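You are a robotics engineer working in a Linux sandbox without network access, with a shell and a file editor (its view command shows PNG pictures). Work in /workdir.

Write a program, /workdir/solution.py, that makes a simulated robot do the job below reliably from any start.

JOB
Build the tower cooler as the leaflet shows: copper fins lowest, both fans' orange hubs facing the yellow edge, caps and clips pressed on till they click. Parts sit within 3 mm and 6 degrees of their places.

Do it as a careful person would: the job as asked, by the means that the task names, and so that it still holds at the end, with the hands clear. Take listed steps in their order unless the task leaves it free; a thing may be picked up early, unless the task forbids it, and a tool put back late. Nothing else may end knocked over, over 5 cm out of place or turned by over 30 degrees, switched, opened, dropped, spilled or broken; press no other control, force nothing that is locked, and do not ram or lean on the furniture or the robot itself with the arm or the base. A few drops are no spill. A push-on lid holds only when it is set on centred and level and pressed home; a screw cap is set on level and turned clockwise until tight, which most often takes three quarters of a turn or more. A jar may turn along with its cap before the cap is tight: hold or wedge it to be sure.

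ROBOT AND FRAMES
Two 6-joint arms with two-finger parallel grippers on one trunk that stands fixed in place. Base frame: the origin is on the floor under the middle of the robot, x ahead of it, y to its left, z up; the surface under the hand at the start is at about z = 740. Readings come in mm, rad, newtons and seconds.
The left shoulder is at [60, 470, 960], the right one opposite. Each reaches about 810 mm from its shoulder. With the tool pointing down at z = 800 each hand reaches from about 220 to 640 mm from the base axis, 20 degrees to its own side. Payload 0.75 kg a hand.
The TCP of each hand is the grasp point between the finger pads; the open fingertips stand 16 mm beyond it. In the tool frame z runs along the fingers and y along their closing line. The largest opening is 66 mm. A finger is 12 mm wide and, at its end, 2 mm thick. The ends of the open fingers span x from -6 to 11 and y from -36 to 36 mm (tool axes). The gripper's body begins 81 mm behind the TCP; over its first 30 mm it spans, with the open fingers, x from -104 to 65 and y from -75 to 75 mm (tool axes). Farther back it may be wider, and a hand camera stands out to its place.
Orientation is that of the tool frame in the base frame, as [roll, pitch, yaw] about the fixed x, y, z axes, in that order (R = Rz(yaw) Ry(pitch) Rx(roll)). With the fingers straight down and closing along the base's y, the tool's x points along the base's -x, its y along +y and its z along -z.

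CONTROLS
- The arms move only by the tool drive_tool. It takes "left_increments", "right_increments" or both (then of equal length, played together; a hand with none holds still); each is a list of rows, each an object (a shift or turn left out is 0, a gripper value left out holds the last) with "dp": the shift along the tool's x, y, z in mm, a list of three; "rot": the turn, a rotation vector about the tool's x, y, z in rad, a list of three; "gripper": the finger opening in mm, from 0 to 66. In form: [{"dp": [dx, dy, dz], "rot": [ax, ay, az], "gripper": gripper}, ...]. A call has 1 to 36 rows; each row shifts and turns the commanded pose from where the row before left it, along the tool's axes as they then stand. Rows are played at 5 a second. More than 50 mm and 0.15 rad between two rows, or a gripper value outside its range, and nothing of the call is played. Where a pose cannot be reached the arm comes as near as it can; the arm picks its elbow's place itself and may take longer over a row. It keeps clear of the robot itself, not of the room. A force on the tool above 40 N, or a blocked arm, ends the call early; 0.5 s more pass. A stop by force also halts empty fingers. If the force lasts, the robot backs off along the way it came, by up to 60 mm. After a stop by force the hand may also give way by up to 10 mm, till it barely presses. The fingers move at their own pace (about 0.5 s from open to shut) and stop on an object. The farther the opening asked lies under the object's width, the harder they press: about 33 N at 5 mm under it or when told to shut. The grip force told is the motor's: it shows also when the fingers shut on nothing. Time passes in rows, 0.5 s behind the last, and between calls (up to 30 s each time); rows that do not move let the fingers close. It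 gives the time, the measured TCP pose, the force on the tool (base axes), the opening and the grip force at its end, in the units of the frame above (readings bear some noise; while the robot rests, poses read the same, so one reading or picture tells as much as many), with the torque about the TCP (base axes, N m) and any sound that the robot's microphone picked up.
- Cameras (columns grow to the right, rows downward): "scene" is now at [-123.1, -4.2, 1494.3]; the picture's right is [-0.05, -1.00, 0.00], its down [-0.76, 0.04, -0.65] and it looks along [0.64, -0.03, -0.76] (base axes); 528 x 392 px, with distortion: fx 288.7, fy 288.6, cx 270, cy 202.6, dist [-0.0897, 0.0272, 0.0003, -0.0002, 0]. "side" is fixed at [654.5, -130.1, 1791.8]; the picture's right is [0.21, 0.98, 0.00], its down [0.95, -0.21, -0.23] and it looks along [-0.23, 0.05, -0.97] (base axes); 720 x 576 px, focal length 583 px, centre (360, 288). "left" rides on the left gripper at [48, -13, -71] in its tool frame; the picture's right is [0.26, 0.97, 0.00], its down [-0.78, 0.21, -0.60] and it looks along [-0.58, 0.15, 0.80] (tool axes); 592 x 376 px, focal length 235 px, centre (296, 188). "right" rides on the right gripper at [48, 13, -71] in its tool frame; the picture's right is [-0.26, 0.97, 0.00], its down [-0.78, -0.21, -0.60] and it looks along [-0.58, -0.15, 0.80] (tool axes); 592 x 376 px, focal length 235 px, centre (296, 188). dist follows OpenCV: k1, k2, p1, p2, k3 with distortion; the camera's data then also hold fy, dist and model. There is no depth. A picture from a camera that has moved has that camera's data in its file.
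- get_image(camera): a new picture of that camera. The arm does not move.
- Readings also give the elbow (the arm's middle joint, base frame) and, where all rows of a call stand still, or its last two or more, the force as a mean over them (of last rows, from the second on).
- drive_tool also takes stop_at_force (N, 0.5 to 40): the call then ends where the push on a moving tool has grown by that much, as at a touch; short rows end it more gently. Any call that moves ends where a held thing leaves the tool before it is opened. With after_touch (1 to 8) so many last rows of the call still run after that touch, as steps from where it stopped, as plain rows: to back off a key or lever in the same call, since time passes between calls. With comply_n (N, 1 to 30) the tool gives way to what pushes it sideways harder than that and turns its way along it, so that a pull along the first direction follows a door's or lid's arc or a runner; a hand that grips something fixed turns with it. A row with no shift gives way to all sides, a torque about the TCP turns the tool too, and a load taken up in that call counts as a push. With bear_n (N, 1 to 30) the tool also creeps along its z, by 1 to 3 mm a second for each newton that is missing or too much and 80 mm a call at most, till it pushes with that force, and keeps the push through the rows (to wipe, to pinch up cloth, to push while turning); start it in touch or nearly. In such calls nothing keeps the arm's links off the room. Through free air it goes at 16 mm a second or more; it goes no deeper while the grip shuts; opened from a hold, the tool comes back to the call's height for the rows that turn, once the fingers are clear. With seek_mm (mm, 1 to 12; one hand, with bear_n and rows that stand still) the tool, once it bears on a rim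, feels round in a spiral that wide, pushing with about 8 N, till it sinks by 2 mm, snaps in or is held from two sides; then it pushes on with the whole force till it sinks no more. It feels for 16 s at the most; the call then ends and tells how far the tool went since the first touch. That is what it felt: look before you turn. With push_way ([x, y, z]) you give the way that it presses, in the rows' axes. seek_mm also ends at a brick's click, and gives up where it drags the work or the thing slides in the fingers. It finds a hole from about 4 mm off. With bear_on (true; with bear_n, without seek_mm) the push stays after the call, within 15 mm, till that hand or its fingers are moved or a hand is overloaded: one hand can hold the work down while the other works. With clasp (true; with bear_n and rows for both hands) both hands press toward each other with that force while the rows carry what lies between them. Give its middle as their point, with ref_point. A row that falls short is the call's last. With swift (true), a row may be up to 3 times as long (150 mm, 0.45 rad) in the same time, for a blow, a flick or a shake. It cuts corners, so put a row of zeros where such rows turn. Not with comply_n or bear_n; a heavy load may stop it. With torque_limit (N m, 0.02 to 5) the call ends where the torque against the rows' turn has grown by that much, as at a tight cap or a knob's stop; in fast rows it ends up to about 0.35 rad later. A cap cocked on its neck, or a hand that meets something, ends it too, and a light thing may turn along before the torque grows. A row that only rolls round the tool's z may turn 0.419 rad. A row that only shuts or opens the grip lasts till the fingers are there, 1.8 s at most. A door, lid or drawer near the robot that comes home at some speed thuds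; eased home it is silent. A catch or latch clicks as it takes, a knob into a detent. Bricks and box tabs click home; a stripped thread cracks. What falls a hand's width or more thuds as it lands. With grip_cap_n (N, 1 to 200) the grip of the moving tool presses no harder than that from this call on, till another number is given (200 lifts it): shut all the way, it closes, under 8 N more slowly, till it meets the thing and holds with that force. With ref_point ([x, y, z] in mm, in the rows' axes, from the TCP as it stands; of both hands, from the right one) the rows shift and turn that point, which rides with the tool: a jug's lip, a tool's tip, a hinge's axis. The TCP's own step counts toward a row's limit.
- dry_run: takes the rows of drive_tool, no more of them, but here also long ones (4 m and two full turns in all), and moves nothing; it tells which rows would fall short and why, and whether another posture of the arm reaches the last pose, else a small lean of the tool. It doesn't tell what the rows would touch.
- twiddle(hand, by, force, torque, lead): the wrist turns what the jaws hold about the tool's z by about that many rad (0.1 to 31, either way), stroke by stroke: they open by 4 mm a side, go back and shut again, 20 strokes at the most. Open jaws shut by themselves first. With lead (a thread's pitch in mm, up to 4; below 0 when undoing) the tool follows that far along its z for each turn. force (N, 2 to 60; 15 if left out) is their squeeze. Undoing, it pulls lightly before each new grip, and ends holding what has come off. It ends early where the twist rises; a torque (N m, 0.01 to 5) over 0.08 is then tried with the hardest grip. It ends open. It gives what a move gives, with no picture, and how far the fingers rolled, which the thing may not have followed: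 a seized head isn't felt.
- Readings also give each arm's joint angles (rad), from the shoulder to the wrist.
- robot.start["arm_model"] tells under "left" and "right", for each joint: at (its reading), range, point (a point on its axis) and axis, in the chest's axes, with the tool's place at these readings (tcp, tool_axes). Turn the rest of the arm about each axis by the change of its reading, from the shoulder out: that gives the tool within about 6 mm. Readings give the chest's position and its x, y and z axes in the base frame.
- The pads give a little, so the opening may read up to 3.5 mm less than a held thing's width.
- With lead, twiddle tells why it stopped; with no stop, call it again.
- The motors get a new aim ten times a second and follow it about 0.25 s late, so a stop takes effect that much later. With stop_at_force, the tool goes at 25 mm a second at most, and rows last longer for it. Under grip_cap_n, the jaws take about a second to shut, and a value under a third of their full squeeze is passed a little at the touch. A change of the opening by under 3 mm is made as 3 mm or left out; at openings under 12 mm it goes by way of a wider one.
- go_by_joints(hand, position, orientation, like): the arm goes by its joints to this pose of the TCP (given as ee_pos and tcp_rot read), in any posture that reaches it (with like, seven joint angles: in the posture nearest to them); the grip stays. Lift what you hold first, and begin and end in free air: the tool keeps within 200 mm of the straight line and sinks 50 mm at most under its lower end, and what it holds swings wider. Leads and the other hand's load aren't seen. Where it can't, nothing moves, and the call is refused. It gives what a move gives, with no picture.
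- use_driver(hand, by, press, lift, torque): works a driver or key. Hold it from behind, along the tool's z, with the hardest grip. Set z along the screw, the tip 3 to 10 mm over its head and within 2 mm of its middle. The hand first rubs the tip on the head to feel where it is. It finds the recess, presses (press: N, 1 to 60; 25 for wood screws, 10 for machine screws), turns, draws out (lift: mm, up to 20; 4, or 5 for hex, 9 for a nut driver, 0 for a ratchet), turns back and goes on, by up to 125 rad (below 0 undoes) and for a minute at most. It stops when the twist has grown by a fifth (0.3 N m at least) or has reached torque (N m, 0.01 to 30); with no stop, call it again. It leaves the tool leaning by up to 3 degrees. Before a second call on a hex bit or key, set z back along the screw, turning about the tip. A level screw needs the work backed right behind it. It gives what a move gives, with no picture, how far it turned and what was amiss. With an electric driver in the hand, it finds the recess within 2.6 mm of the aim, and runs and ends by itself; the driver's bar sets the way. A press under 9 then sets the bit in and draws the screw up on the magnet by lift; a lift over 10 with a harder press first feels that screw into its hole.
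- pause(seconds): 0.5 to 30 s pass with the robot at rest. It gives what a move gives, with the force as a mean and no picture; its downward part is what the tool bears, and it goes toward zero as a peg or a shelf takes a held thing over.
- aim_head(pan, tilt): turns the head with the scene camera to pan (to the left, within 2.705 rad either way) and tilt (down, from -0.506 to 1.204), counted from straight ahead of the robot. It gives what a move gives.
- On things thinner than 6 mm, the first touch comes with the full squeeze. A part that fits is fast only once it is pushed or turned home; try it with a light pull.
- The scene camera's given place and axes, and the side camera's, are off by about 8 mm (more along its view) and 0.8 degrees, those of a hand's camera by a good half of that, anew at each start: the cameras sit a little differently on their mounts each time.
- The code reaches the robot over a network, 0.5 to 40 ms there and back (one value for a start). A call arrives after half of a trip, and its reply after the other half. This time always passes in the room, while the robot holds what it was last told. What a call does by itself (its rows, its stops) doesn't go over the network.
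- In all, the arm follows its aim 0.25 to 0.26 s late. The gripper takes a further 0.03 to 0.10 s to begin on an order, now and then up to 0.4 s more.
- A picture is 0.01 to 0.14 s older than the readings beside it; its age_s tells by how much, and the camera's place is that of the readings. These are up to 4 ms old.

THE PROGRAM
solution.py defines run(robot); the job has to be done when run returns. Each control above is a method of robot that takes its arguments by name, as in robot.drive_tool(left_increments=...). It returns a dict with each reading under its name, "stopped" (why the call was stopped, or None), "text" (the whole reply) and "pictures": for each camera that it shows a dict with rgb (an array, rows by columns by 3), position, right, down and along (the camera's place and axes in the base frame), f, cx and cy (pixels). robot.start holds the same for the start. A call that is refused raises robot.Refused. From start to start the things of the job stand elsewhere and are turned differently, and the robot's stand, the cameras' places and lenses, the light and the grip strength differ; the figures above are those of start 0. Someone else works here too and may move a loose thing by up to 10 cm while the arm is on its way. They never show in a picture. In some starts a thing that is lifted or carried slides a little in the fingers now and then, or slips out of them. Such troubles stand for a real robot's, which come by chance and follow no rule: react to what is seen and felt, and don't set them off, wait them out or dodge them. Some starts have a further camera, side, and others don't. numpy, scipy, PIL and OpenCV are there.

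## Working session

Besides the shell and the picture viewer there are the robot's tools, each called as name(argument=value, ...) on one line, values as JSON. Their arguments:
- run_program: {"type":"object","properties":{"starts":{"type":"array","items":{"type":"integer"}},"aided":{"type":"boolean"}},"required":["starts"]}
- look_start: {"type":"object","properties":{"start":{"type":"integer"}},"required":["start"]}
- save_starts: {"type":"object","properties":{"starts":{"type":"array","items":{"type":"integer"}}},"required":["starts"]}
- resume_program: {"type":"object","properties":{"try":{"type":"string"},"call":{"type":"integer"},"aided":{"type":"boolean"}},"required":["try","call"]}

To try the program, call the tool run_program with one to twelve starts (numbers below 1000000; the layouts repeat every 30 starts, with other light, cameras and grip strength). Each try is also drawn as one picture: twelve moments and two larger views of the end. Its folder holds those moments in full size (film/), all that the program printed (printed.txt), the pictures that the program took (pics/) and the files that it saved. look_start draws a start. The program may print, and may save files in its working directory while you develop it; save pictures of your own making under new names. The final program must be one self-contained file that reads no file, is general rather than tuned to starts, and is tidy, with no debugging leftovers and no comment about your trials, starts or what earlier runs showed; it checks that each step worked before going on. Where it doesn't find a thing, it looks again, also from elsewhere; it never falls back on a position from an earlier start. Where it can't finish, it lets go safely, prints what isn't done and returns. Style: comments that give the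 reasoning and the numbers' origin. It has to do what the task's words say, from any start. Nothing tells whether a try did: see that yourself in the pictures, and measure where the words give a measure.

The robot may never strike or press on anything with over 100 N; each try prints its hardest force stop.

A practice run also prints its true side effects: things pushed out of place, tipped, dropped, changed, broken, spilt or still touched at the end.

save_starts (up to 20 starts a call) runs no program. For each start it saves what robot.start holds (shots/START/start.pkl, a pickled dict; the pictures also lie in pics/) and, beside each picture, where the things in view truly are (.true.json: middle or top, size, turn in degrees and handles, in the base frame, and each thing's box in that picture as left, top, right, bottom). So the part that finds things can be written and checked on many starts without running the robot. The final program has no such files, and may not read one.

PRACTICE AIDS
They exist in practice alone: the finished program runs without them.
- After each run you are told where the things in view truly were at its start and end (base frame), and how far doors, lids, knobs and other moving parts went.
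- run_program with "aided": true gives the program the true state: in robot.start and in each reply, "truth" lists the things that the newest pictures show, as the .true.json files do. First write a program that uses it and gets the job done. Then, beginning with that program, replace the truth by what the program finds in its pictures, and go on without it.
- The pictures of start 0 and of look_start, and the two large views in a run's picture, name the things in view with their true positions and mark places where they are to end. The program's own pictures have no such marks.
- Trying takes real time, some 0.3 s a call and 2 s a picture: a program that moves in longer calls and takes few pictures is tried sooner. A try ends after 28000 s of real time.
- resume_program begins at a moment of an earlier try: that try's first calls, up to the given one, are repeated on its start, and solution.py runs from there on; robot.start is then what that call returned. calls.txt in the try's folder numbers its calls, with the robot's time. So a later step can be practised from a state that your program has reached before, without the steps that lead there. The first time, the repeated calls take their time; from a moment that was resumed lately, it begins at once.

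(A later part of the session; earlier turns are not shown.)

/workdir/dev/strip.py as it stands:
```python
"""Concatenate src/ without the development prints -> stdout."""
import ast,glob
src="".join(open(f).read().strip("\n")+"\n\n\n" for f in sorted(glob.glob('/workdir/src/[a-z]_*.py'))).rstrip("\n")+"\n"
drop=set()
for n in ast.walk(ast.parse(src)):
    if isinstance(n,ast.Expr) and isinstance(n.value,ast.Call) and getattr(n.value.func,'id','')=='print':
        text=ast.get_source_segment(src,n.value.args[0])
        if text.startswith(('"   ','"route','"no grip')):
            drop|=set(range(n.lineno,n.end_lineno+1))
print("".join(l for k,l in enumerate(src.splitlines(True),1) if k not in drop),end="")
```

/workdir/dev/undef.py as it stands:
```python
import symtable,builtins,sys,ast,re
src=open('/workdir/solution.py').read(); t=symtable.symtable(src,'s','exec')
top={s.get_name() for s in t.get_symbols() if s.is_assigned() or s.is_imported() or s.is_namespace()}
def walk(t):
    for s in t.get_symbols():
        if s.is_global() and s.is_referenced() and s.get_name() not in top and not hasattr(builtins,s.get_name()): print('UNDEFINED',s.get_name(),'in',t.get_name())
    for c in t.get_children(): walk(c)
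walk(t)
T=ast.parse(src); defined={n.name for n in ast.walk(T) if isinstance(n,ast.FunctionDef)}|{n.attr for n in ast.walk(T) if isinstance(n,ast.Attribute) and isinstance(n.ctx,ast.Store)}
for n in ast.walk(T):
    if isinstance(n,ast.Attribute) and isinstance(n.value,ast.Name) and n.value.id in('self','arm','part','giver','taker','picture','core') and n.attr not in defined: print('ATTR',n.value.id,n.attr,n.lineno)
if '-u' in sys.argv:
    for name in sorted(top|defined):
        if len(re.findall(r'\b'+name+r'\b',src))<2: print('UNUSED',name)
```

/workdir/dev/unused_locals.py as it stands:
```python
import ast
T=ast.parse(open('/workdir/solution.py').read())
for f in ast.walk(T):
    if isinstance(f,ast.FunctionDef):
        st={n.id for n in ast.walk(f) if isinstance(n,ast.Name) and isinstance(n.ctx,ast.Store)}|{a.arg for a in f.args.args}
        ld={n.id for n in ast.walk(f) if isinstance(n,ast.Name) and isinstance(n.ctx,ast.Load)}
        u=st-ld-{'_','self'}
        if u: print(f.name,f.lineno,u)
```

run_program(starts=[142,144,145,146,148,149,163,164,167,170,173,157], aided=true)

```text
start 142: the program ran to its end; ended at 1181 s after 801 calls; force stops 0; side effects: none; picture: runs/073_start142/film.png
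truly, at the start (base frame, mm): cooler core middle [537.0, 32.0, 796.0], turned -90.0 degrees; fan cradle middle [476.0, -117.0, 751.0], turned 151.0 degrees; copper fin pack middle [523.0, 202.0, 759.0], turned -95.0 degrees; copper fin pack middle [608.0, 302.0, 759.0], turned -95.0 degrees; aluminium fin pack middle [458.0, 316.0, 759.0], turned -95.0 degrees; aluminium fin pack middle [597.0, 195.0, 759.0], turned -95.0 degrees; aluminium fin pack middle [448.0, 209.0, 759.0], turned -95.0 degrees; aluminium fin pack middle [533.0, 309.0, 759.0], turned -95.0 degrees; top cover middle [602.0, -87.0, 744.0], turned -178.0 degrees; cooler fan middle [430.0, 82.0, 780.0], turned -63.0 degrees; cooler fan middle [634.0, -198.0, 780.0], turned 123.0 degrees; pipe cap middle [462.0, -252.0, 754.0], turned -61.0 degrees; pipe cap middle [446.0, -16.0, 746.0], turned -176.0 degrees; pipe cap middle [370.0, -110.0, 746.0], turned -36.0 degrees; pipe cap middle [593.0, -83.0, 754.0], turned -153.0 degrees; fan clip middle [687.0, -340.0, 746.0], turned -39.0 degrees
truly, at the end (base frame, mm): cooler core middle [333.0, 8.0, 796.0], turned -67.0 degrees; fan cradle middle [333.0, 8.0, 779.0], turned -67.0 degrees; copper fin pack middle [333.0, 8.0, 788.0], turned -67.0 degrees; copper fin pack middle [333.0, 8.0, 797.0], turned -67.0 degrees; aluminium fin pack middle [333.0, 8.0, 814.0], turned -67.0 degrees; aluminium fin pack middle [333.0, 8.0, 830.0], turned -67.0 degrees; aluminium fin pack middle [333.0, 8.0, 805.0], turned -67.0 degrees; aluminium fin pack middle [333.0, 8.0, 822.0], turned -67.0 degrees; top cover middle [333.0, 8.0, 839.0], turned -67.0 degrees; cooler fan middle [301.0, -6.0, 817.0], turned -67.0 degrees; cooler fan middle [365.0, 22.0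, 817.0], turned -67.0 degrees; pipe cap middle [328.0, -12.0, 850.0], turned -40.0 degrees; pipe cap middle [337.0, 28.0, 850.0], turned -172.0 degrees; pipe cap middle [350.0, -3.0, 850.0], turned -90.0 degrees; pipe cap middle [315.0, 19.0, 850.0], turned -132.0 degrees; fan clip middle [346.0, -23.0, 856.0], turned 113.0 degrees
62 Once more, as the right arm stopped in row 17 (right hand): the held thing left the tool.
408 Once more, as the left arm stopped in row 8 (left hand): the held thing left the tool.
658 Once more, as the fan sits oddly in the fingers.
801 built 16 cpu 112

start 144: the program ran to its end; ended at 973 s after 669 calls; force stops 0; side effects: none; picture: runs/073_start144/film.png
truly, at the start (base frame, mm): cooler core middle [452.0, 4.0, 796.0], turned -93.0 degrees; fan cradle middle [412.0, -133.0, 751.0], turned -87.0 degrees; copper fin pack middle [388.0, 203.0, 759.0], turned -76.0 degrees; copper fin pack middle [434.0, 326.0, 759.0], turned -76.0 degrees; aluminium fin pack middle [289.0, 290.0, 759.0], turned -76.0 degrees; aluminium fin pack middle [460.0, 221.0, 759.0], turned -76.0 degrees; aluminium fin pack middle [315.0, 185.0, 759.0], turned -76.0 degrees; aluminium fin pack middle [361.0, 308.0, 759.0], turned -76.0 degrees; top cover middle [557.0, -33.0, 744.0], turned -93.0 degrees; cooler fan middle [305.0, 17.0, 780.0], turned -139.0 degrees; cooler fan middle [531.0, -146.0, 780.0], turned -23.0 degrees; pipe cap middle [368.0, -224.0, 754.0], turned -165.0 degrees; pipe cap middle [332.0, -58.0, 746.0], turned -164.0 degrees; pipe cap middle [602.0, -310.0, 746.0], turned -112.0 degrees; pipe cap middle [604.0, -95.0, 746.0], turned 13.0 degrees; fan clip middle [536.0, -254.0, 746.0], turned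 -159.0 degrees
truly, at the end (base frame, mm): cooler core middle [333.0, 6.0, 796.0], turned -93.0 degrees; fan cradle middle [333.0, 5.0, 779.0], turned -93.0 degrees; copper fin pack middle [333.0, 6.0, 788.0], turned -93.0 degrees; copper fin pack middle [333.0, 6.0, 797.0], turned -93.0 degrees; aluminium fin pack middle [333.0, 6.0, 814.0], turned -93.0 degrees; aluminium fin pack middle [333.0, 6.0, 822.0], turned -93.0 degrees; aluminium fin pack middle [333.0, 6.0, 805.0], turned -93.0 degrees; aluminium fin pack middle [333.0, 6.0, 830.0], turned -93.0 degrees; top cover middle [333.0, 6.0, 839.0], turned -93.0 degrees; cooler fan middle [298.0, 8.0, 817.0], turned -93.0 degrees; cooler fan middle [368.0, 4.0, 817.0], turned -93.0 degrees; pipe cap middle [346.0, 22.0, 850.0], turned -153.0 degrees; pipe cap middle [320.0, -10.0, 850.0], turned 158.0 degrees; pipe cap middle [322.0, 24.0, 850.0], turned -66.0 degrees; pipe cap middle [344.0, -12.0, 850.0], turned 40.0 degrees; fan clip middle [335.0, 40.0, 856.0], turned 87.0 degrees
669 built 16 cpu 77

start 145: the program ran to its end; ended at 1268 s after 845 calls; force stops 0; side effects: none; picture: runs/073_start145/film.png
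truly, at the start (base frame, mm): cooler core middle [572.0, 127.0, 796.0], turned -36.0 degrees; fan cradle middle [356.0, -35.0, 751.0], turned 172.0 degrees; copper fin pack middle [451.0, 306.0, 759.0], turned -107.0 degrees; copper fin pack middle [554.0, 388.0, 759.0], turned -107.0 degrees; aluminium fin pack middle [411.0, 431.0, 759.0], turned -107.0 degrees; aluminium fin pack middle [523.0, 284.0, 759.0], turned -107.0 degrees; aluminium fin pack middle [380.0, 328.0, 759.0], turned -107.0 degrees; aluminium fin pack middle [482.0, 409.0, 759.0], turned -107.0 degrees; top cover middle [492.0, -40.0, 744.0], turned -121.0 degrees; cooler fan middle [450.0, 74.0, 780.0], turned -76.0 degrees; cooler fan middle [713.0, -169.0, 780.0], turned 16.0 degrees; pipe cap middle [409.0, -167.0, 754.0], turned 73.0 degrees; pipe cap middle [324.0, 171.0, 746.0], turned -95.0 degrees; pipe cap middle [276.0, -164.0, 746.0], turned 133.0 degrees; pipe cap middle [348.0, 72.0, 746.0], turned -177.0 degrees; fan clip middle [425.0, -288.0, 746.0], turned 82.0 degrees
truly, at the end (base frame, mm): cooler core middle [477.0, 132.0, 796.0], turned -33.0 degrees; fan cradle middle [477.0, 132.0, 779.0], turned 147.0 degrees; copper fin pack middle [477.0, 131.0, 797.0], turned -33.0 degrees; copper fin pack middle [477.0, 132.0, 788.0], turned 147.0 degrees; aluminium fin pack middle [477.0, 131.0, 805.0], turned 147.0 degrees; aluminium fin pack middle [477.0, 131.0, 830.0], turned -33.0 degrees; aluminium fin pack middle [477.0, 132.0, 822.0], turned -33.0 degrees; aluminium fin pack middle [477.0, 132.0, 814.0], turned 147.0 degrees; top cover middle [477.0, 131.0, 839.0], turned -33.0 degrees; cooler fan middle [458.0, 102.0, 817.0], turned -33.0 degrees; cooler fan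 middle [496.0, 161.0, 817.0], turned -33.0 degrees; pipe cap middle [498.0, 132.0, 850.0], turned 56.0 degrees; pipe cap middle [456.0, 131.0, 850.0], turned -82.0 degrees; pipe cap middle [485.0, 112.0, 850.0], turned 176.0 degrees; pipe cap middle [469.0, 151.0, 850.0], turned 136.0 degrees; fan clip middle [449.0, 150.0, 856.0], turned -34.0 degrees
845 built 16 cpu 105

start 146: the program ran to its end; ended at 1060 s after 715 calls; force stops 0; side effects: none; picture: runs/073_start146/film.png
truly, at the start (base frame, mm): cooler core middle [462.0, -34.0, 796.0], turned -93.0 degrees; fan cradle middle [610.0, -23.0, 751.0], turned -3.0 degrees; copper fin pack middle [445.0, 144.0, 759.0], turned -80.0 degrees; copper fin pack middle [500.0, 263.0, 759.0], turned -80.0 degrees; aluminium fin pack middle [352.0, 237.0, 759.0], turned -80.0 degrees; aluminium fin pack middle [519.0, 157.0, 759.0], turned -80.0 degrees; aluminium fin pack middle [371.0, 131.0, 759.0], turned -80.0 degrees; aluminium fin pack middle [426.0, 250.0, 759.0], turned -80.0 degrees; top cover middle [568.0, -398.0, 744.0], turned 132.0 degrees; cooler fan middle [370.0, -172.0, 780.0], turned -12.0 degrees; cooler fan middle [692.0, -295.0, 780.0], turned -123.0 degrees; pipe cap middle [582.0, -180.0, 746.0], turned 66.0 degrees; pipe cap middle [488.0, -190.0, 746.0], turned 174.0 degrees; pipe cap middle [346.0, -426.0, 746.0], turned -6.0 degrees; pipe cap middle [620.0, -178.0, 746.0], turned -5.0 degrees; fan clip middle [288.0, -5.0, 746.0], turned 178.0 degrees
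truly, at the end (base frame, mm): cooler core middle [322.0, -1.0, 796.0], turned -88.0 degrees; fan cradle middle [322.0, 0.0, 779.0], turned 93.0 degrees; copper fin pack middle [322.0, 0.0, 788.0], turned -87.0 degrees; copper fin pack middle [322.0, 0.0, 797.0], turned -87.0 degrees; aluminium fin pack middle [322.0, 0.0, 814.0], turned -87.0 degrees; aluminium fin pack middle [322.0, 0.0, 822.0], turned -87.0 degrees; aluminium fin pack middle [322.0, 0.0, 805.0], turned -87.0 degrees; aluminium fin pack middle [322.0, 0.0, 830.0], turned -87.0 degrees; top cover middle [322.0, 0.0, 839.0], turned -87.0 degrees; cooler fan middle [287.0, -2.0, 817.0], turned -87.0 degrees; cooler fan middle [357.0, 2.0, 817.0], turned -87.0 degrees; pipe cap middle [333.0, 17.0, 850.0], turned 98.0 degrees; pipe cap middle [309.0, 16.0, 850.0], turned -154.0 degrees; pipe cap middle [311.0, -18.0, 850.0], turned 52.0 degrees; pipe cap middle [335.0, -17.0, 850.0], turned 9.0 degrees; fan clip middle [321.0, 33.0, 856.0], turned 93.0 degrees
164 Once more, as the core is not where it was.
188 Once more, as the core is not where it was.
715 built 16 cpu 77

start 148: the program ran to its end; ended at 1205 s after 794 calls; force stops 0; side effects: none; picture: runs/073_start148/film.png
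truly, at the start (base frame, mm): cooler core middle [504.0, 58.0, 796.0], turned 71.0 degrees; fan cradle middle [324.0, -60.0, 751.0], turned 131.0 degrees; copper fin pack middle [428.0, 259.0, 759.0], turned -112.0 degrees; copper fin pack middle [538.0, 332.0, 759.0], turned -112.0 degrees; aluminium fin pack middle [398.0, 387.0, 759.0], turned -112.0 degrees; aluminium fin pack middle [497.0, 231.0, 759.0], turned -112.0 degrees; aluminium fin pack middle [358.0, 287.0, 759.0], turned -112.0 degrees; aluminium fin pack middle [468.0, 360.0, 759.0], turned -112.0 degrees; top cover middle [539.0, -97.0, 744.0], turned -104.0 degrees; cooler fan middle [531.0, -237.0, 780.0], turned 44.0 degrees; cooler fan middle [439.0, -99.0, 780.0], turned 114.0 degrees; pipe cap middle [391.0, -330.0, 746.0], turned -159.0 degrees; pipe cap middle [378.0, -265.0, 754.0], turned 44.0 degrees; pipe cap middle [546.0, -97.0, 754.0], turned 17.0 degrees; pipe cap middle [275.0, -170.0, 746.0], turned -145.0 degrees; fan clip middle [679.0, -202.0, 746.0], turned 128.0 degrees
truly, at the end (base frame, mm): cooler core middle [337.0, 4.0, 796.0], turned 67.0 degrees; fan cradle middle [336.0, 4.0, 779.0], turned 67.0 degrees; copper fin pack middle [336.0, 4.0, 788.0], turned -113.0 degrees; copper fin pack middle [336.0, 4.0, 797.0], turned 67.0 degrees; aluminium fin pack middle [337.0, 4.0, 822.0], turned 67.0 degrees; aluminium fin pack middle [337.0, 4.0, 814.0], turned -113.0 degrees; aluminium fin pack middle [336.0, 4.0, 805.0], turned -113.0 degrees; aluminium fin pack middle [337.0, 4.0, 830.0], turned 67.0 degrees; top cover middle [337.0, 4.0, 839.0], turned -113.0 degrees; cooler fan middle [369.0, -10.0, 817.0], turned 67.0 degrees; cooler fan middle [304.0, 18.0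, 817.0], turned 67.0 degrees; pipe cap middle [332.0, 24.0, 850.0], turned 111.0 degrees; pipe cap middle [341.0, -16.0, 850.0], turned 81.0 degrees; pipe cap middle [354.0, 15.0, 850.0], turned 51.0 degrees; pipe cap middle [319.0, -7.0, 850.0], turned -138.0 degrees; fan clip middle [350.0, 35.0, 856.0], turned 67.0 degrees
131 Once more, as the core is not where it was.
550 Once more, as the cap lies otherwise than it seemed.
583 Once more, as the left arm fell short.
794 built 16 cpu 89

start 149: the program ran to its end; ended at 1003 s after 710 calls; force stops 0; side effects: none; picture: runs/073_start149/film.png
truly, at the start (base frame, mm): cooler core middle [416.0, -22.0, 796.0], turned -104.0 degrees; fan cradle middle [428.0, -186.0, 751.0], turned -180.0 degrees; copper fin pack middle [410.0, 150.0, 759.0], turned -83.0 degrees; copper fin pack middle [472.0, 266.0, 759.0], turned -83.0 degrees; aluminium fin pack middle [323.0, 248.0, 759.0], turned -83.0 degrees; aluminium fin pack middle [485.0, 159.0, 759.0], turned -83.0 degrees; aluminium fin pack middle [336.0, 141.0, 759.0], turned -83.0 degrees; aluminium fin pack middle [397.0, 257.0, 759.0], turned -83.0 degrees; top cover middle [560.0, -27.0, 744.0], turned 7.0 degrees; cooler fan middle [523.0, -271.0, 780.0], turned 73.0 degrees; cooler fan middle [527.0, -378.0, 780.0], turned 75.0 degrees; pipe cap middle [444.0, -435.0, 746.0], turned 101.0 degrees; pipe cap middle [535.0, -9.0, 754.0], turned 178.0 degrees; pipe cap middle [533.0, -171.0, 746.0], turned 172.0 degrees; pipe cap middle [545.0, -36.0, 754.0], turned -113.0 degrees; fan clip middle [281.0, -353.0, 746.0], turned -28.0 degrees
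truly, at the end (base frame, mm): cooler core middle [343.0, -7.0, 796.0], turned -98.0 degrees; fan cradle middle [344.0, -7.0, 779.0], turned -98.0 degrees; copper fin pack middle [343.0, -7.0, 788.0], turned -98.0 degrees; copper fin pack middle [343.0, -7.0, 797.0], turned -98.0 degrees; aluminium fin pack middle [344.0, -6.0, 814.0], turned -98.0 degrees; aluminium fin pack middle [344.0, -6.0, 822.0], turned -98.0 degrees; aluminium fin pack middle [343.0, -7.0, 805.0], turned -98.0 degrees; aluminium fin pack middle [344.0, -6.0, 830.0], turned -98.0 degrees; top cover middle [343.0, -6.0, 839.0], turned 82.0 degrees; cooler fan middle [378.0, -11.0, 817.0], turned -98.0 degrees; cooler fan middle [309.0, -2.0, 817.0], turned -98.0 degrees; pipe cap middle [353.0, -25.0, 850.0], turned 158.0 degrees; pipe cap middle [334.0, 12.0, 850.0], turned -138.0 degrees; pipe cap middle [329.0, -22.0, 850.0], turned -163.0 degrees; pipe cap middle [358.0, 8.0, 850.0], turned -106.0 degrees; fan clip middle [348.0, 27.0, 856.0], turned -98.0 degrees
359 Once more, as the right arm stopped in row 7 (right hand): the held thing left the tool.
710 built 16 cpu 80

start 163: the program ran to its end; ended at 943 s after 653 calls; force stops 0; side effects: none; picture: runs/073_start163/film.png
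truly, at the start (base frame, mm): cooler core middle [434.0, 51.0, 796.0], turned -81.0 degrees; fan cradle middle [575.0, 3.0, 751.0], turned 1.0 degrees; copper fin pack middle [382.0, 219.0, 759.0], turned -91.0 degrees; copper fin pack middle [458.0, 326.0, 759.0], turned -91.0 degrees; aluminium fin pack middle [308.0, 328.0, 759.0], turned -91.0 degrees; aluminium fin pack middle [457.0, 218.0, 759.0], turned -91.0 degrees; aluminium fin pack middle [307.0, 220.0, 759.0], turned -91.0 degrees; aluminium fin pack middle [383.0, 327.0, 759.0], turned -91.0 degrees; top cover middle [278.0, 108.0, 744.0], turned -169.0 degrees; cooler fan middle [461.0, -95.0, 780.0], turned 57.0 degrees; cooler fan middle [584.0, -325.0, 780.0], turned 76.0 degrees; pipe cap middle [254.0, -264.0, 746.0], turned -22.0 degrees; pipe cap middle [286.0, -262.0, 746.0], turned -131.0 degrees; pipe cap middle [326.0, 51.0, 746.0], turned -102.0 degrees; pipe cap middle [352.0, -295.0, 754.0], turned -93.0 degrees; fan clip middle [335.0, -104.0, 746.0], turned 154.0 degrees
truly, at the end (base frame, mm): cooler core middle [342.0, -1.0, 796.0], turned -89.0 degrees; fan cradle middle [341.0, -2.0, 779.0], turned -89.0 degrees; copper fin pack middle [341.0, -2.0, 788.0], turned -89.0 degrees; copper fin pack middle [341.0, -2.0, 797.0], turned -89.0 degrees; aluminium fin pack middle [341.0, -2.0, 822.0], turned -88.0 degrees; aluminium fin pack middle [341.0, -1.0, 814.0], turned -89.0 degrees; aluminium fin pack middle [341.0, -2.0, 805.0], turned -89.0 degrees; aluminium fin pack middle [341.0, -2.0, 830.0], turned -89.0 degrees; top cover middle [341.0, -2.0, 839.0], turned 91.0 degrees; cooler fan middle [376.0, -1.0, 817.0], turned -89.0 degrees; cooler fan middle [306.0, -3.0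, 817.0], turned -89.0 degrees; pipe cap middle [329.0, 16.0, 850.0], turned -7.0 degrees; pipe cap middle [353.0, 16.0, 850.0], turned -115.0 degrees; pipe cap middle [330.0, -18.0, 850.0], turned -117.0 degrees; pipe cap middle [354.0, -18.0, 850.0], turned -117.0 degrees; fan clip middle [341.0, 33.0, 856.0], turned 92.0 degrees
399 Once more, as the right arm cannot reach a pose.
653 built 16 cpu 71

start 164: the program ran to its end; ended at 1101 s after 785 calls; force stops 0; side effects: none; picture: runs/073_start164/film.png
truly, at the start (base frame, mm): cooler core middle [479.0, -60.0, 796.0], turned -89.0 degrees; fan cradle middle [370.0, -245.0, 751.0], turned 29.0 degrees; copper fin pack middle [402.0, 97.0, 759.0], turned -101.0 degrees; copper fin pack middle [497.0, 188.0, 759.0], turned -101.0 degrees; aluminium fin pack middle [350.0, 218.0, 759.0], turned -101.0 degrees; aluminium fin pack middle [476.0, 82.0, 759.0], turned -101.0 degrees; aluminium fin pack middle [328.0, 112.0, 759.0], turned -101.0 degrees; aluminium fin pack middle [423.0, 203.0, 759.0], turned -101.0 degrees; top cover middle [313.0, -35.0, 744.0], turned 124.0 degrees; cooler fan middle [587.0, -104.0, 780.0], turned -104.0 degrees; cooler fan middle [522.0, -263.0, 780.0], turned -16.0 degrees; pipe cap middle [672.0, -419.0, 746.0], turned 54.0 degrees; pipe cap middle [545.0, -213.0, 746.0], turned -113.0 degrees; pipe cap middle [651.0, -472.0, 746.0], turned -84.0 degrees; pipe cap middle [587.0, -366.0, 746.0], turned 35.0 degrees; fan clip middle [365.0, -394.0, 752.0], turned 169.0 degrees
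truly, at the end (base frame, mm): cooler core middle [362.0, -37.0, 796.0], turned -87.0 degrees; fan cradle middle [362.0, -38.0, 779.0], turned 93.0 degrees; copper fin pack middle [362.0, -38.0, 788.0], turned -87.0 degrees; copper fin pack middle [362.0, -38.0, 797.0], turned -87.0 degrees; aluminium fin pack middle [362.0, -38.0, 830.0], turned -87.0 degrees; aluminium fin pack middle [362.0, -38.0, 814.0], turned -87.0 degrees; aluminium fin pack middle [362.0, -38.0, 805.0], turned -87.0 degrees; aluminium fin pack middle [362.0, -38.0, 822.0], turned -87.0 degrees; top cover middle [362.0, -37.0, 839.0], turned 93.0 degrees; cooler fan middle [397.0, -36.0, 817.0], turned -87.0 degrees; cooler fan middle [327.0, -40.0, 817.0], turned -86.0 degrees; pipe cap middle [375.0, -54.0, 850.0], turned 101.0 degrees; pipe cap middle [351.0, -55.0, 850.0], turned -124.0 degrees; pipe cap middle [373.0, -20.0, 850.0], turned -72.0 degrees; pipe cap middle [349.0, -21.0, 850.0], turned 85.0 degrees; fan clip middle [364.0, -71.0, 856.0], turned -88.0 degrees
136 Once more, as the core is not where it was.
519 Once more, as the cap is not where it was.
785 built 16 cpu 91

start 167: the program ran to its end; ended at 1048 s after 705 calls; force stops 0; side effects: none; picture: runs/073_start167/film.png
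truly, at the start (base frame, mm): cooler core middle [500.0, 65.0, 796.0], turned -90.0 degrees; fan cradle middle [449.0, -84.0, 751.0], turned -92.0 degrees; copper fin pack middle [543.0, 245.0, 759.0], turned -97.0 degrees; copper fin pack middle [630.0, 344.0, 759.0], turned -97.0 degrees; aluminium fin pack middle [481.0, 361.0, 759.0], turned -97.0 degrees; aluminium fin pack middle [617.0, 236.0, 759.0], turned -97.0 degrees; aluminium fin pack middle [468.0, 254.0, 759.0], turned -97.0 degrees; aluminium fin pack middle [556.0, 353.0, 759.0], turned -97.0 degrees; top cover middle [614.0, 72.0, 744.0], turned 171.0 degrees; cooler fan middle [447.0, -345.0, 780.0], turned -31.0 degrees; cooler fan middle [370.0, 30.0, 780.0], turned -103.0 degrees; pipe cap middle [555.0, -298.0, 746.0], turned 167.0 degrees; pipe cap middle [599.0, -116.0, 746.0], turned -50.0 degrees; pipe cap middle [399.0, 127.0, 746.0], turned 179.0 degrees; pipe cap middle [617.0, -295.0, 746.0], turned -27.0 degrees; fan clip middle [338.0, -283.0, 749.0], turned 153.0 degrees
truly, at the end (base frame, mm): cooler core middle [329.0, 5.0, 796.0], turned -81.0 degrees; fan cradle middle [329.0, 6.0, 779.0], turned -81.0 degrees; copper fin pack middle [329.0, 5.0, 788.0], turned -81.0 degrees; copper fin pack middle [329.0, 5.0, 797.0], turned -81.0 degrees; aluminium fin pack middle [329.0, 5.0, 814.0], turned -81.0 degrees; aluminium fin pack middle [329.0, 5.0, 830.0], turned -81.0 degrees; aluminium fin pack middle [329.0, 5.0, 805.0], turned -81.0 degrees; aluminium fin pack middle [329.0, 5.0, 822.0], turned -81.0 degrees; top cover middle [329.0, 5.0, 839.0], turned 99.0 degrees; cooler fan middle [364.0, 11.0, 817.0], turned -81.0 degrees; cooler fan middle [295.0, 0.0, 817.0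], turned -81.0 degrees; pipe cap middle [320.0, -14.0, 850.0], turned -148.0 degrees; pipe cap middle [343.0, -10.0, 850.0], turned -21.0 degrees; pipe cap middle [315.0, 20.0, 850.0], turned 163.0 degrees; pipe cap middle [338.0, 24.0, 850.0], turned 17.0 degrees; fan clip middle [324.0, 39.0, 856.0], turned -81.0 degrees
112 Once more, as the core is not where it was.
705 built 16 cpu 88

start 170: the program ran to its end; ended at 1144 s after 760 calls; force stops 0; side effects: none; picture: runs/073_start170/film.png
truly, at the start (base frame, mm): cooler core middle [518.0, -21.0, 796.0], turned 170.0 degrees; fan cradle middle [532.0, -192.0, 751.0], turned 93.0 degrees; copper fin pack middle [420.0, 160.0, 759.0], turned -111.0 degrees; copper fin pack middle [529.0, 234.0, 759.0], turned -111.0 degrees; aluminium fin pack middle [389.0, 288.0, 759.0], turned -111.0 degrees; aluminium fin pack middle [490.0, 133.0, 759.0], turned -111.0 degrees; aluminium fin pack middle [350.0, 187.0, 759.0], turned -111.0 degrees; aluminium fin pack middle [459.0, 261.0, 759.0], turned -111.0 degrees; top cover middle [361.0, -113.0, 744.0], turned 162.0 degrees; cooler fan middle [585.0, -313.0, 780.0], turned -18.0 degrees; cooler fan middle [581.0, -442.0, 780.0], turned -12.0 degrees; pipe cap middle [465.0, -111.0, 746.0], turned -8.0 degrees; pipe cap middle [676.0, -270.0, 746.0], turned -106.0 degrees; pipe cap middle [344.0, -404.0, 746.0], turned 33.0 degrees; pipe cap middle [464.0, -430.0, 746.0], turned -139.0 degrees; fan clip middle [309.0, -328.0, 746.0], turned -155.0 degrees
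truly, at the end (base frame, mm): cooler core middle [355.0, -7.0, 796.0], turned 162.0 degrees; fan cradle middle [355.0, -7.0, 779.0], turned -18.0 degrees; copper fin pack middle [355.0, -7.0, 788.0], turned -18.0 degrees; copper fin pack middle [355.0, -7.0, 797.0], turned -18.0 degrees; aluminium fin pack middle [355.0, -7.0, 822.0], turned -18.0 degrees; aluminium fin pack middle [355.0, -7.0, 814.0], turned -18.0 degrees; aluminium fin pack middle [355.0, -7.0, 805.0], turned -18.0 degrees; aluminium fin pack middle [355.0, -7.0, 830.0], turned -18.0 degrees; top cover middle [355.0, -7.0, 839.0], turned -18.0 degrees; cooler fan middle [367.0, 26.0, 817.0], turned 161.0 degrees; cooler fan middle [344.0, -40.0, 817.0], turned 162.0 degrees; pipe cap middle [368.0, -23.0, 850.0], turned 14.0 degrees; pipe cap middle [335.0, -13.0, 850.0], turned -38.0 degrees; pipe cap middle [375.0, 0.0, 850.0], turned 70.0 degrees; pipe cap middle [343.0, 10.0, 850.0], turned -73.0 degrees; fan clip middle [388.0, -17.0, 856.0], turned 162.0 degrees
57 Once more, as the core is not where it was.
523 Once more, as the right arm stopped in row 6 (right hand): the held thing left the tool.
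760 built 16 cpu 90

start 173: the program ran to its end; ended at 1261 s after 825 calls; force stops 0; side effects: none; picture: runs/073_start173/film.png
truly, at the start (base frame, mm): cooler core middle [560.0, -25.0, 796.0], turned -1.0 degrees; fan cradle middle [481.0, -173.0, 751.0], turned -17.0 degrees; copper fin pack middle [428.0, 157.0, 759.0], turned -91.0 degrees; copper fin pack middle [504.0, 264.0, 759.0], turned -91.0 degrees; aluminium fin pack middle [354.0, 266.0, 759.0], turned -91.0 degrees; aluminium fin pack middle [503.0, 156.0, 759.0], turned -91.0 degrees; aluminium fin pack middle [353.0, 158.0, 759.0], turned -91.0 degrees; aluminium fin pack middle [429.0, 265.0, 759.0], turned -91.0 degrees; top cover middle [274.0, -138.0, 744.0], turned 54.0 degrees; cooler fan middle [275.0, -287.0, 780.0], turned -116.0 degrees; cooler fan middle [638.0, -430.0, 780.0], turned 133.0 degrees; pipe cap middle [286.0, -421.0, 746.0], turned 154.0 degrees; pipe cap middle [561.0, -271.0, 746.0], turned -43.0 degrees; pipe cap middle [684.0, -337.0, 746.0], turned 0.0 degrees; pipe cap middle [517.0, -404.0, 746.0], turned 32.0 degrees; fan clip middle [393.0, -24.0, 746.0], turned 80.0 degrees
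truly, at the end (base frame, mm): cooler core middle [350.0, 1.0, 796.0], turned 17.0 degrees; fan cradle middle [350.0, 0.0, 779.0], turned 17.0 degrees; copper fin pack middle [349.0, 0.0, 788.0], turned 17.0 degrees; copper fin pack middle [350.0, 1.0, 797.0], turned 17.0 degrees; aluminium fin pack middle [350.0, 1.0, 822.0], turned 17.0 degrees; aluminium fin pack middle [349.0, 1.0, 814.0], turned 17.0 degrees; aluminium fin pack middle [349.0, 1.0, 805.0], turned 17.0 degrees; aluminium fin pack middle [349.0, 1.0, 830.0], turned 17.0 degrees; top cover middle [350.0, 2.0, 839.0], turned 17.0 degrees; cooler fan middle [360.0, -33.0, 817.0], turned 17.0 degrees; cooler fan middle [339.0, 34.0, 817.0], turned 17.0 degrees; pipe cap middle [337.0, -15.0, 850.0], turned -162.0 degrees; pipe cap middle [370.0, -5.0, 850.0], turned -2.0 degrees; pipe cap middle [363.0, 17.0, 850.0], turned 43.0 degrees; pipe cap middle [330.0, 7.0, 850.0], turned 93.0 degrees; fan clip middle [317.0, -9.0, 856.0], turned -163.0 degrees
302 Once more, as the core is not where it was.
825 built 16 cpu 103

start 157: the program ran to its end; ended at 1054 s after 721 calls; force stops 0; side effects: none; picture: runs/073_start157/film.png
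truly, at the start (base frame, mm): cooler core middle [494.0, -109.0, 796.0], turned -91.0 degrees; fan cradle middle [314.0, 47.0, 751.0], turned 180.0 degrees; copper fin pack middle [527.0, 93.0, 759.0], turned -76.0 degrees; copper fin pack middle [574.0, 216.0, 759.0], turned -76.0 degrees; aluminium fin pack middle [428.0, 180.0, 759.0], turned -76.0 degrees; aluminium fin pack middle [600.0, 111.0, 759.0], turned -76.0 degrees; aluminium fin pack middle [455.0, 75.0, 759.0], turned -76.0 degrees; aluminium fin pack middle [501.0, 198.0, 759.0], turned -76.0 degrees; top cover middle [657.0, -224.0, 744.0], turned 43.0 degrees; cooler fan middle [731.0, -374.0, 780.0], turned 166.0 degrees; cooler fan middle [645.0, -412.0, 780.0], turned -85.0 degrees; pipe cap middle [373.0, -137.0, 746.0], turned 79.0 degrees; pipe cap middle [490.0, -202.0, 746.0], turned -6.0 degrees; pipe cap middle [581.0, -322.0, 746.0], turned -14.0 degrees; pipe cap middle [422.0, -297.0, 754.0], turned -78.0 degrees; fan clip middle [648.0, -95.0, 746.0], turned -152.0 degrees
truly, at the end (base frame, mm): cooler core middle [337.0, -9.0, 796.0], turned -107.0 degrees; fan cradle middle [336.0, -10.0, 779.0], turned -107.0 degrees; copper fin pack middle [336.0, -9.0, 797.0], turned -107.0 degrees; copper fin pack middle [336.0, -10.0, 788.0], turned -107.0 degrees; aluminium fin pack middle [337.0, -10.0, 814.0], turned -107.0 degrees; aluminium fin pack middle [336.0, -9.0, 830.0], turned -107.0 degrees; aluminium fin pack middle [337.0, -10.0, 805.0], turned -107.0 degrees; aluminium fin pack middle [336.0, -9.0, 822.0], turned -107.0 degrees; top cover middle [337.0, -9.0, 839.0], turned 73.0 degrees; cooler fan middle [370.0, -20.0, 817.0], turned -107.0 degrees; cooler fan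 middle [303.0, 1.0, 817.0], turned -107.0 degrees; pipe cap middle [353.0, 4.0, 850.0], turned 43.0 degrees; pipe cap middle [320.0, -22.0, 850.0], turned 21.0 degrees; pipe cap middle [330.0, 11.0, 850.0], turned 29.0 degrees; pipe cap middle [343.0, -29.0, 850.0], turned -47.0 degrees; fan clip middle [327.0, -42.0, 856.0], turned 73.0 degrees
721 built 16 cpu 76
```

```bash
cd /workdir && python dev/end.py 73 2>&1 | cut -c1-200 | head -14; grep "route\|hauled\|no grip\|STEP 1 " runs/073_start145/debug.txt | cut -c1-200 | head -20; echo; grep -B7 "fan sits oddly" runs/073_start142/debug.txt | cut -c1-150;  grep -B6 -A3 "fell short" runs/073_start148/debug.txt | cut -c1-150; grep -B4 -A3 "cannot reach" runs/073_start163/debug.txt | cut -c1-150
```

```text
073_start142 801 calls 3 troubles []
073_start144 669 calls 0 troubles []
073_start145 845 calls 0 troubles []
073_start146 715 calls 2 troubles []
073_start148 794 calls 3 troubles []
073_start149 710 calls 1 troubles []
073_start157 721 calls 0 troubles []
073_start163 653 calls 1 troubles []
073_start164 785 calls 2 troubles []
073_start167 705 calls 1 troubles []
073_start170 760 calls 2 troubles []
073_start173 825 calls 1 troubles []
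  50 route 1139 -> 276 [('l', array([436., 154.])), ('l', array([452., 141.])), ('r', array([349., -19.]))]
 120    hauled 50 [-50.  12.  -0.] lift 11 width 39.8
 123 route 551 -> 208 [('l', array([578., 107.])), ('l', array([422., 139.])), ('l', array([436., 126.])), ('r', array([346., -18.]))]
 134    hauled 50 [ 41. -29.   0.] lift 13 width 39.8
 149    hauled 50 [-48.  14.   0.] lift 11 width 39.8
 152 route 608 -> 195 [('l', array([427., 144.])), ('r', array([350.,  15.]))]
 164    hauled 50 [-48.  14.   0.] lift 11 width 39.8
 167 route 200 -> 190 []
 208   STEP 1 copper

 650    measure fan 0.86 256 [-0.99 -0.54 -0.96  0.2  -0.   -0.06] [0.77 0.65]
 652    measure fan 0.89 184 [ 0.61  0.23  0.31  0.01 -0.06 -0.11] [0.91 0.64]
 656    pick fan right pitch 35 skew 24 miss [ 3.27 -1.89  3.61] width 25.5 25 27.1
 658    load fan 0.18 188 [-0.3  -0.4   0.19 -0.14 -0.16  0.64]
 658    LOAD fan 0.34 184 [ 0.03 -3.87  1.13 -2.51 -1.08 -0.6 ]
 658    LOAD fan 0.38 198 [-4.23 -4.25  1.95 -2.84  3.7  -2.04]
 658    LOAD fan 0.38 190 [-4.16 -3.99 -0.78 -2.97  1.97 -0.78]
 658 Once more, as the fan sits oddly in the fingers.
 573    heights [0.81, 0.8, 0.46] 0
 573    measure cap 0.81 77 [ 0.12 -0.8   5.23  0.4   0.54  0.03] 
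 575    heights [0.82, 0.82, 0.42] 0
 575    measure cap 0.82 76 [-0.03 -0.07 -1.9   0.54  0.53 -0.01] 
 579    pick cap left pitch 40 skew 0 miss [-1.07  0.68  1.21] width 10.8 12 32.9
 581    load cap 0.83 37 [ 1.35  0.06  0.52  0.17  0.21 -0.1 ]
 583 Once more, as the left arm fell short.
 588    load cap 0.84 37 [ 0.05  0.03 -0.26 -0.01 -0.05 -0.  ]
 590    put miss [-0.05  0.01 -0.2 ]
 594    heights [0.69, 0.69, 0.44] 0
 397    LOAD cap 0.88 33 [  5.75  -0.21   1.8    0.06 -22.21   0.09]
 397    LOAD cap 0.93 34 [  4.34   0.05   4.4    0.02 -21.63  -0.02]
 399    load cap 0.89 35 [-0.05 -0.07  0.02  0.01 -0.09 -0.  ]
 399    measure core 0.85 85 [-0.16  0.66  0.71  0.01 -0.07 -0.39] [0.5  0.36 0.58]
 399 Once more, as the right arm cannot reach a pose.
 403    load cap 0.89 36 [ 0.08  0.02 -0.06 -0.01 -0.21 -0.02]
 405    put miss [-0.48 -1.22 -0.26]
 409    heights [0.67, 0.67, 0.53] 0
```

```bash
cd /workdir && cat mk.sh && ./mk.sh && wc -l solution.py && python dev/undef.py -u | head; python dev/unused_locals.py | head; head -c 3000 solution.py
```

```text
#!/bin/bash
# mk.sh exp/eN.py  -> experiment build ; no arg -> production build (development prints stripped)
cd /workdir; if [ -n "$1" ]; then cat src/[a-z]_*.py exp/logger.py $1 > solution.py; else python dev/strip.py > solution.py; fi; python -m py_compile solution.py
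python dev/undef.py
2892 solution.py
"""Build the tower cooler: cradle, two copper and four aluminium fin packs, cover, four caps, two fans, two clips.

The hand cameras survey the bench, and the same sightings calibrate the arms.  The core is slid to where the
hands reach it well.  Then each part is picked up, measured in the fingers, aimed at the rods or its pocket as
the camera sees them, lowered by feel, and checked.  After any trouble the step begins again from what can be seen.
"""
import collections
import contextlib
import copy
import functools
import itertools
import re

import cv2
import numpy as np
from scipy.ndimage import binary_fill_holes, gaussian_filter, map_coordinates
from scipy.spatial import cKDTree
from scipy.spatial.transform import Rotation

# ======================================================================================
# Geometry.  Lengths are in mm, angles in rad, and a pose is a 4 x 4 matrix.
# ======================================================================================
DEG = np.pi / 180
UP = np.array([0.0, 0.0, 1.0])
norm = np.linalg.norm
inv = np.linalg.inv


def unit(v):
    v = np.asarray(v, float)
    return v / np.maximum(norm(v, axis=-1, keepdims=True), 1e-12)


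def wrap(a, period=2 * np.pi):
    return (a + period / 2) % period - period / 2


def shift(x=0.0, y=0.0, z=0.0):
    T = np.eye(4)
    T[:3, 3] = x, y, z
    return T


def turn(x=0.0, y=0.0, z=0.0):
    """The pose turned by this rotation vector."""
    T = np.eye(4)
    T[:3, :3] = cv2.Rodrigues(np.array([x, y, z], float))[0]
    return T


def step(v):
    """The pose for a six-vector: a shift, then a rotation vector."""
    return shift(*v[:3]) @ turn(*v[3:])


def offset(A, B):
    """The six-vector that leads from pose A to pose B, in A's axes."""
    D = inv(A) @ B
    return np.r_[D[:3, 3], Rotation.from_matrix(D[:3, :3]).as_rotvec()]


def carry(T, points):
    return np.asarray(points, float) @ T[:3, :3].T + T[:3, 3]


def prior_in(axes, spread, point=(0, 0, 0)):
    """The information matrix for a pose that may shift and turn by these six deviations along other
    axes than its own, and about another point (both given in its own frame)."""
    M = np.block([[axes.T, axes.T @ np.cross(point, np.eye(3))], [np.zeros((3, 3)), axes.T]])
    return M.T @ np.diag(np.asarray(spread, float) ** -2) @ M


def lattice(xs, ys, zs):
    return np.stack(np.meshgrid(xs, ys, zs), -1).reshape(-1, 3).astype(float)


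def heading(T, axis=0):
    return np.arctan2(T[1, axis], T[0, axis])


def level_axis(T):
    """A pose's y axis, unless that is steep; else its x axis."""
    return int(abs(T[2, 1]) < 0.7)


def lean(T):
    """The angle between a pose's z axis and the vertical."""
    return np.arccos(np.clip(T[2, 2], -1, 1))


def level(T, z=None):
    """The same place and heading, standing upright (and at height z, if given)."""
    return shift(T[0, 3], T[1, 3], T[2, 3] if z is None else z) @ turn(z=heading(T))


# =============================================================
```

```bash
cd /workdir && grep -n "print(" solution.py | cut -c1-200 | head -30; grep -n -i -E "truth|pickle|open\(|debug|trial|\bstart [0-9]|run 0" solution.py | cut -c1-200 | head -20
```

```text
1325:def footprint(kind, pose, margin=0.0):
1342:                taken |= footprint(part.kind, part.pose, 20 if kind == "fan" and part.kind in PACKS else 0)
1383:        under = footprint(part.kind, part.pose, 12 if part.kind == "fan" else 8)
1384:        around = footprint(part.kind, part.pose, 20) & ~under
1386:            around &= ~footprint(other.kind, other.pose, 8)
1410:                covered &= ~footprint(part.kind, part.pose, 4)
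1483:            if part.kind == "cap" and any(p.kind == "cover" and footprint(p.kind, p.pose)[cells(middle(part))] for p in parts):
1621:        grounds = [self.leeway < -3, *(footprint(p.kind, p.pose) for p in self.standing(cap)), ~grown(self.mat, 12)]
1949:            bare |= footprint(part.kind, part.pose, 12 if part.kind in ("fan", "core") else 8) & ~self.props
1952:                bare &= ~footprint(part.kind, part.pose, 12 if part.kind in ("fan", "core") else 0)
2121:            self.mat &= ~footprint(part.kind, goal, 12)
2137:            self.set_aside(hindrances[0], reserved | footprint(way.part.kind, way.part.pose, 30), depth + 1)
2197:        for part in {way.part, *way.blockers, *(p for p in self.loose if (swept & footprint(p.kind, p.pose)).any())}:
2244:            self.set_aside(min(around, key=lambda p: norm(middle(p) - middle(part) - 100 * UP)), footprint(part.kind, part.pose, 110))
2406:        marks = sum(footprint(p.kind, p.pose, 24 if p.kind == "fan" else 16) * (1 << k) for k, p in enumerate(movable)) + np.zeros(GRID, int)
2451:                swept = swept | footprint("core", shift(*place - places[0]) @ self.core.pose, min(12, norm(place - places[0]) / 3))
2458:        self.mat |= footprint("core", core.pose, 12) & ~self.props
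2494:            blockers = [p for p in self.movable if (footprint(p.kind, p.pose) & swept).any()]
2826:        unsure = sum((footprint(part.kind, part.pose, 100) for part in self.lost), NOWHERE)
2869:                print("Once more, as %s." % trouble)
2890:            print("Stopped, as %s." % failure)
2892:    print("Not put on: %s." % ", ".join(left) if left else "The cooler is built.")
```

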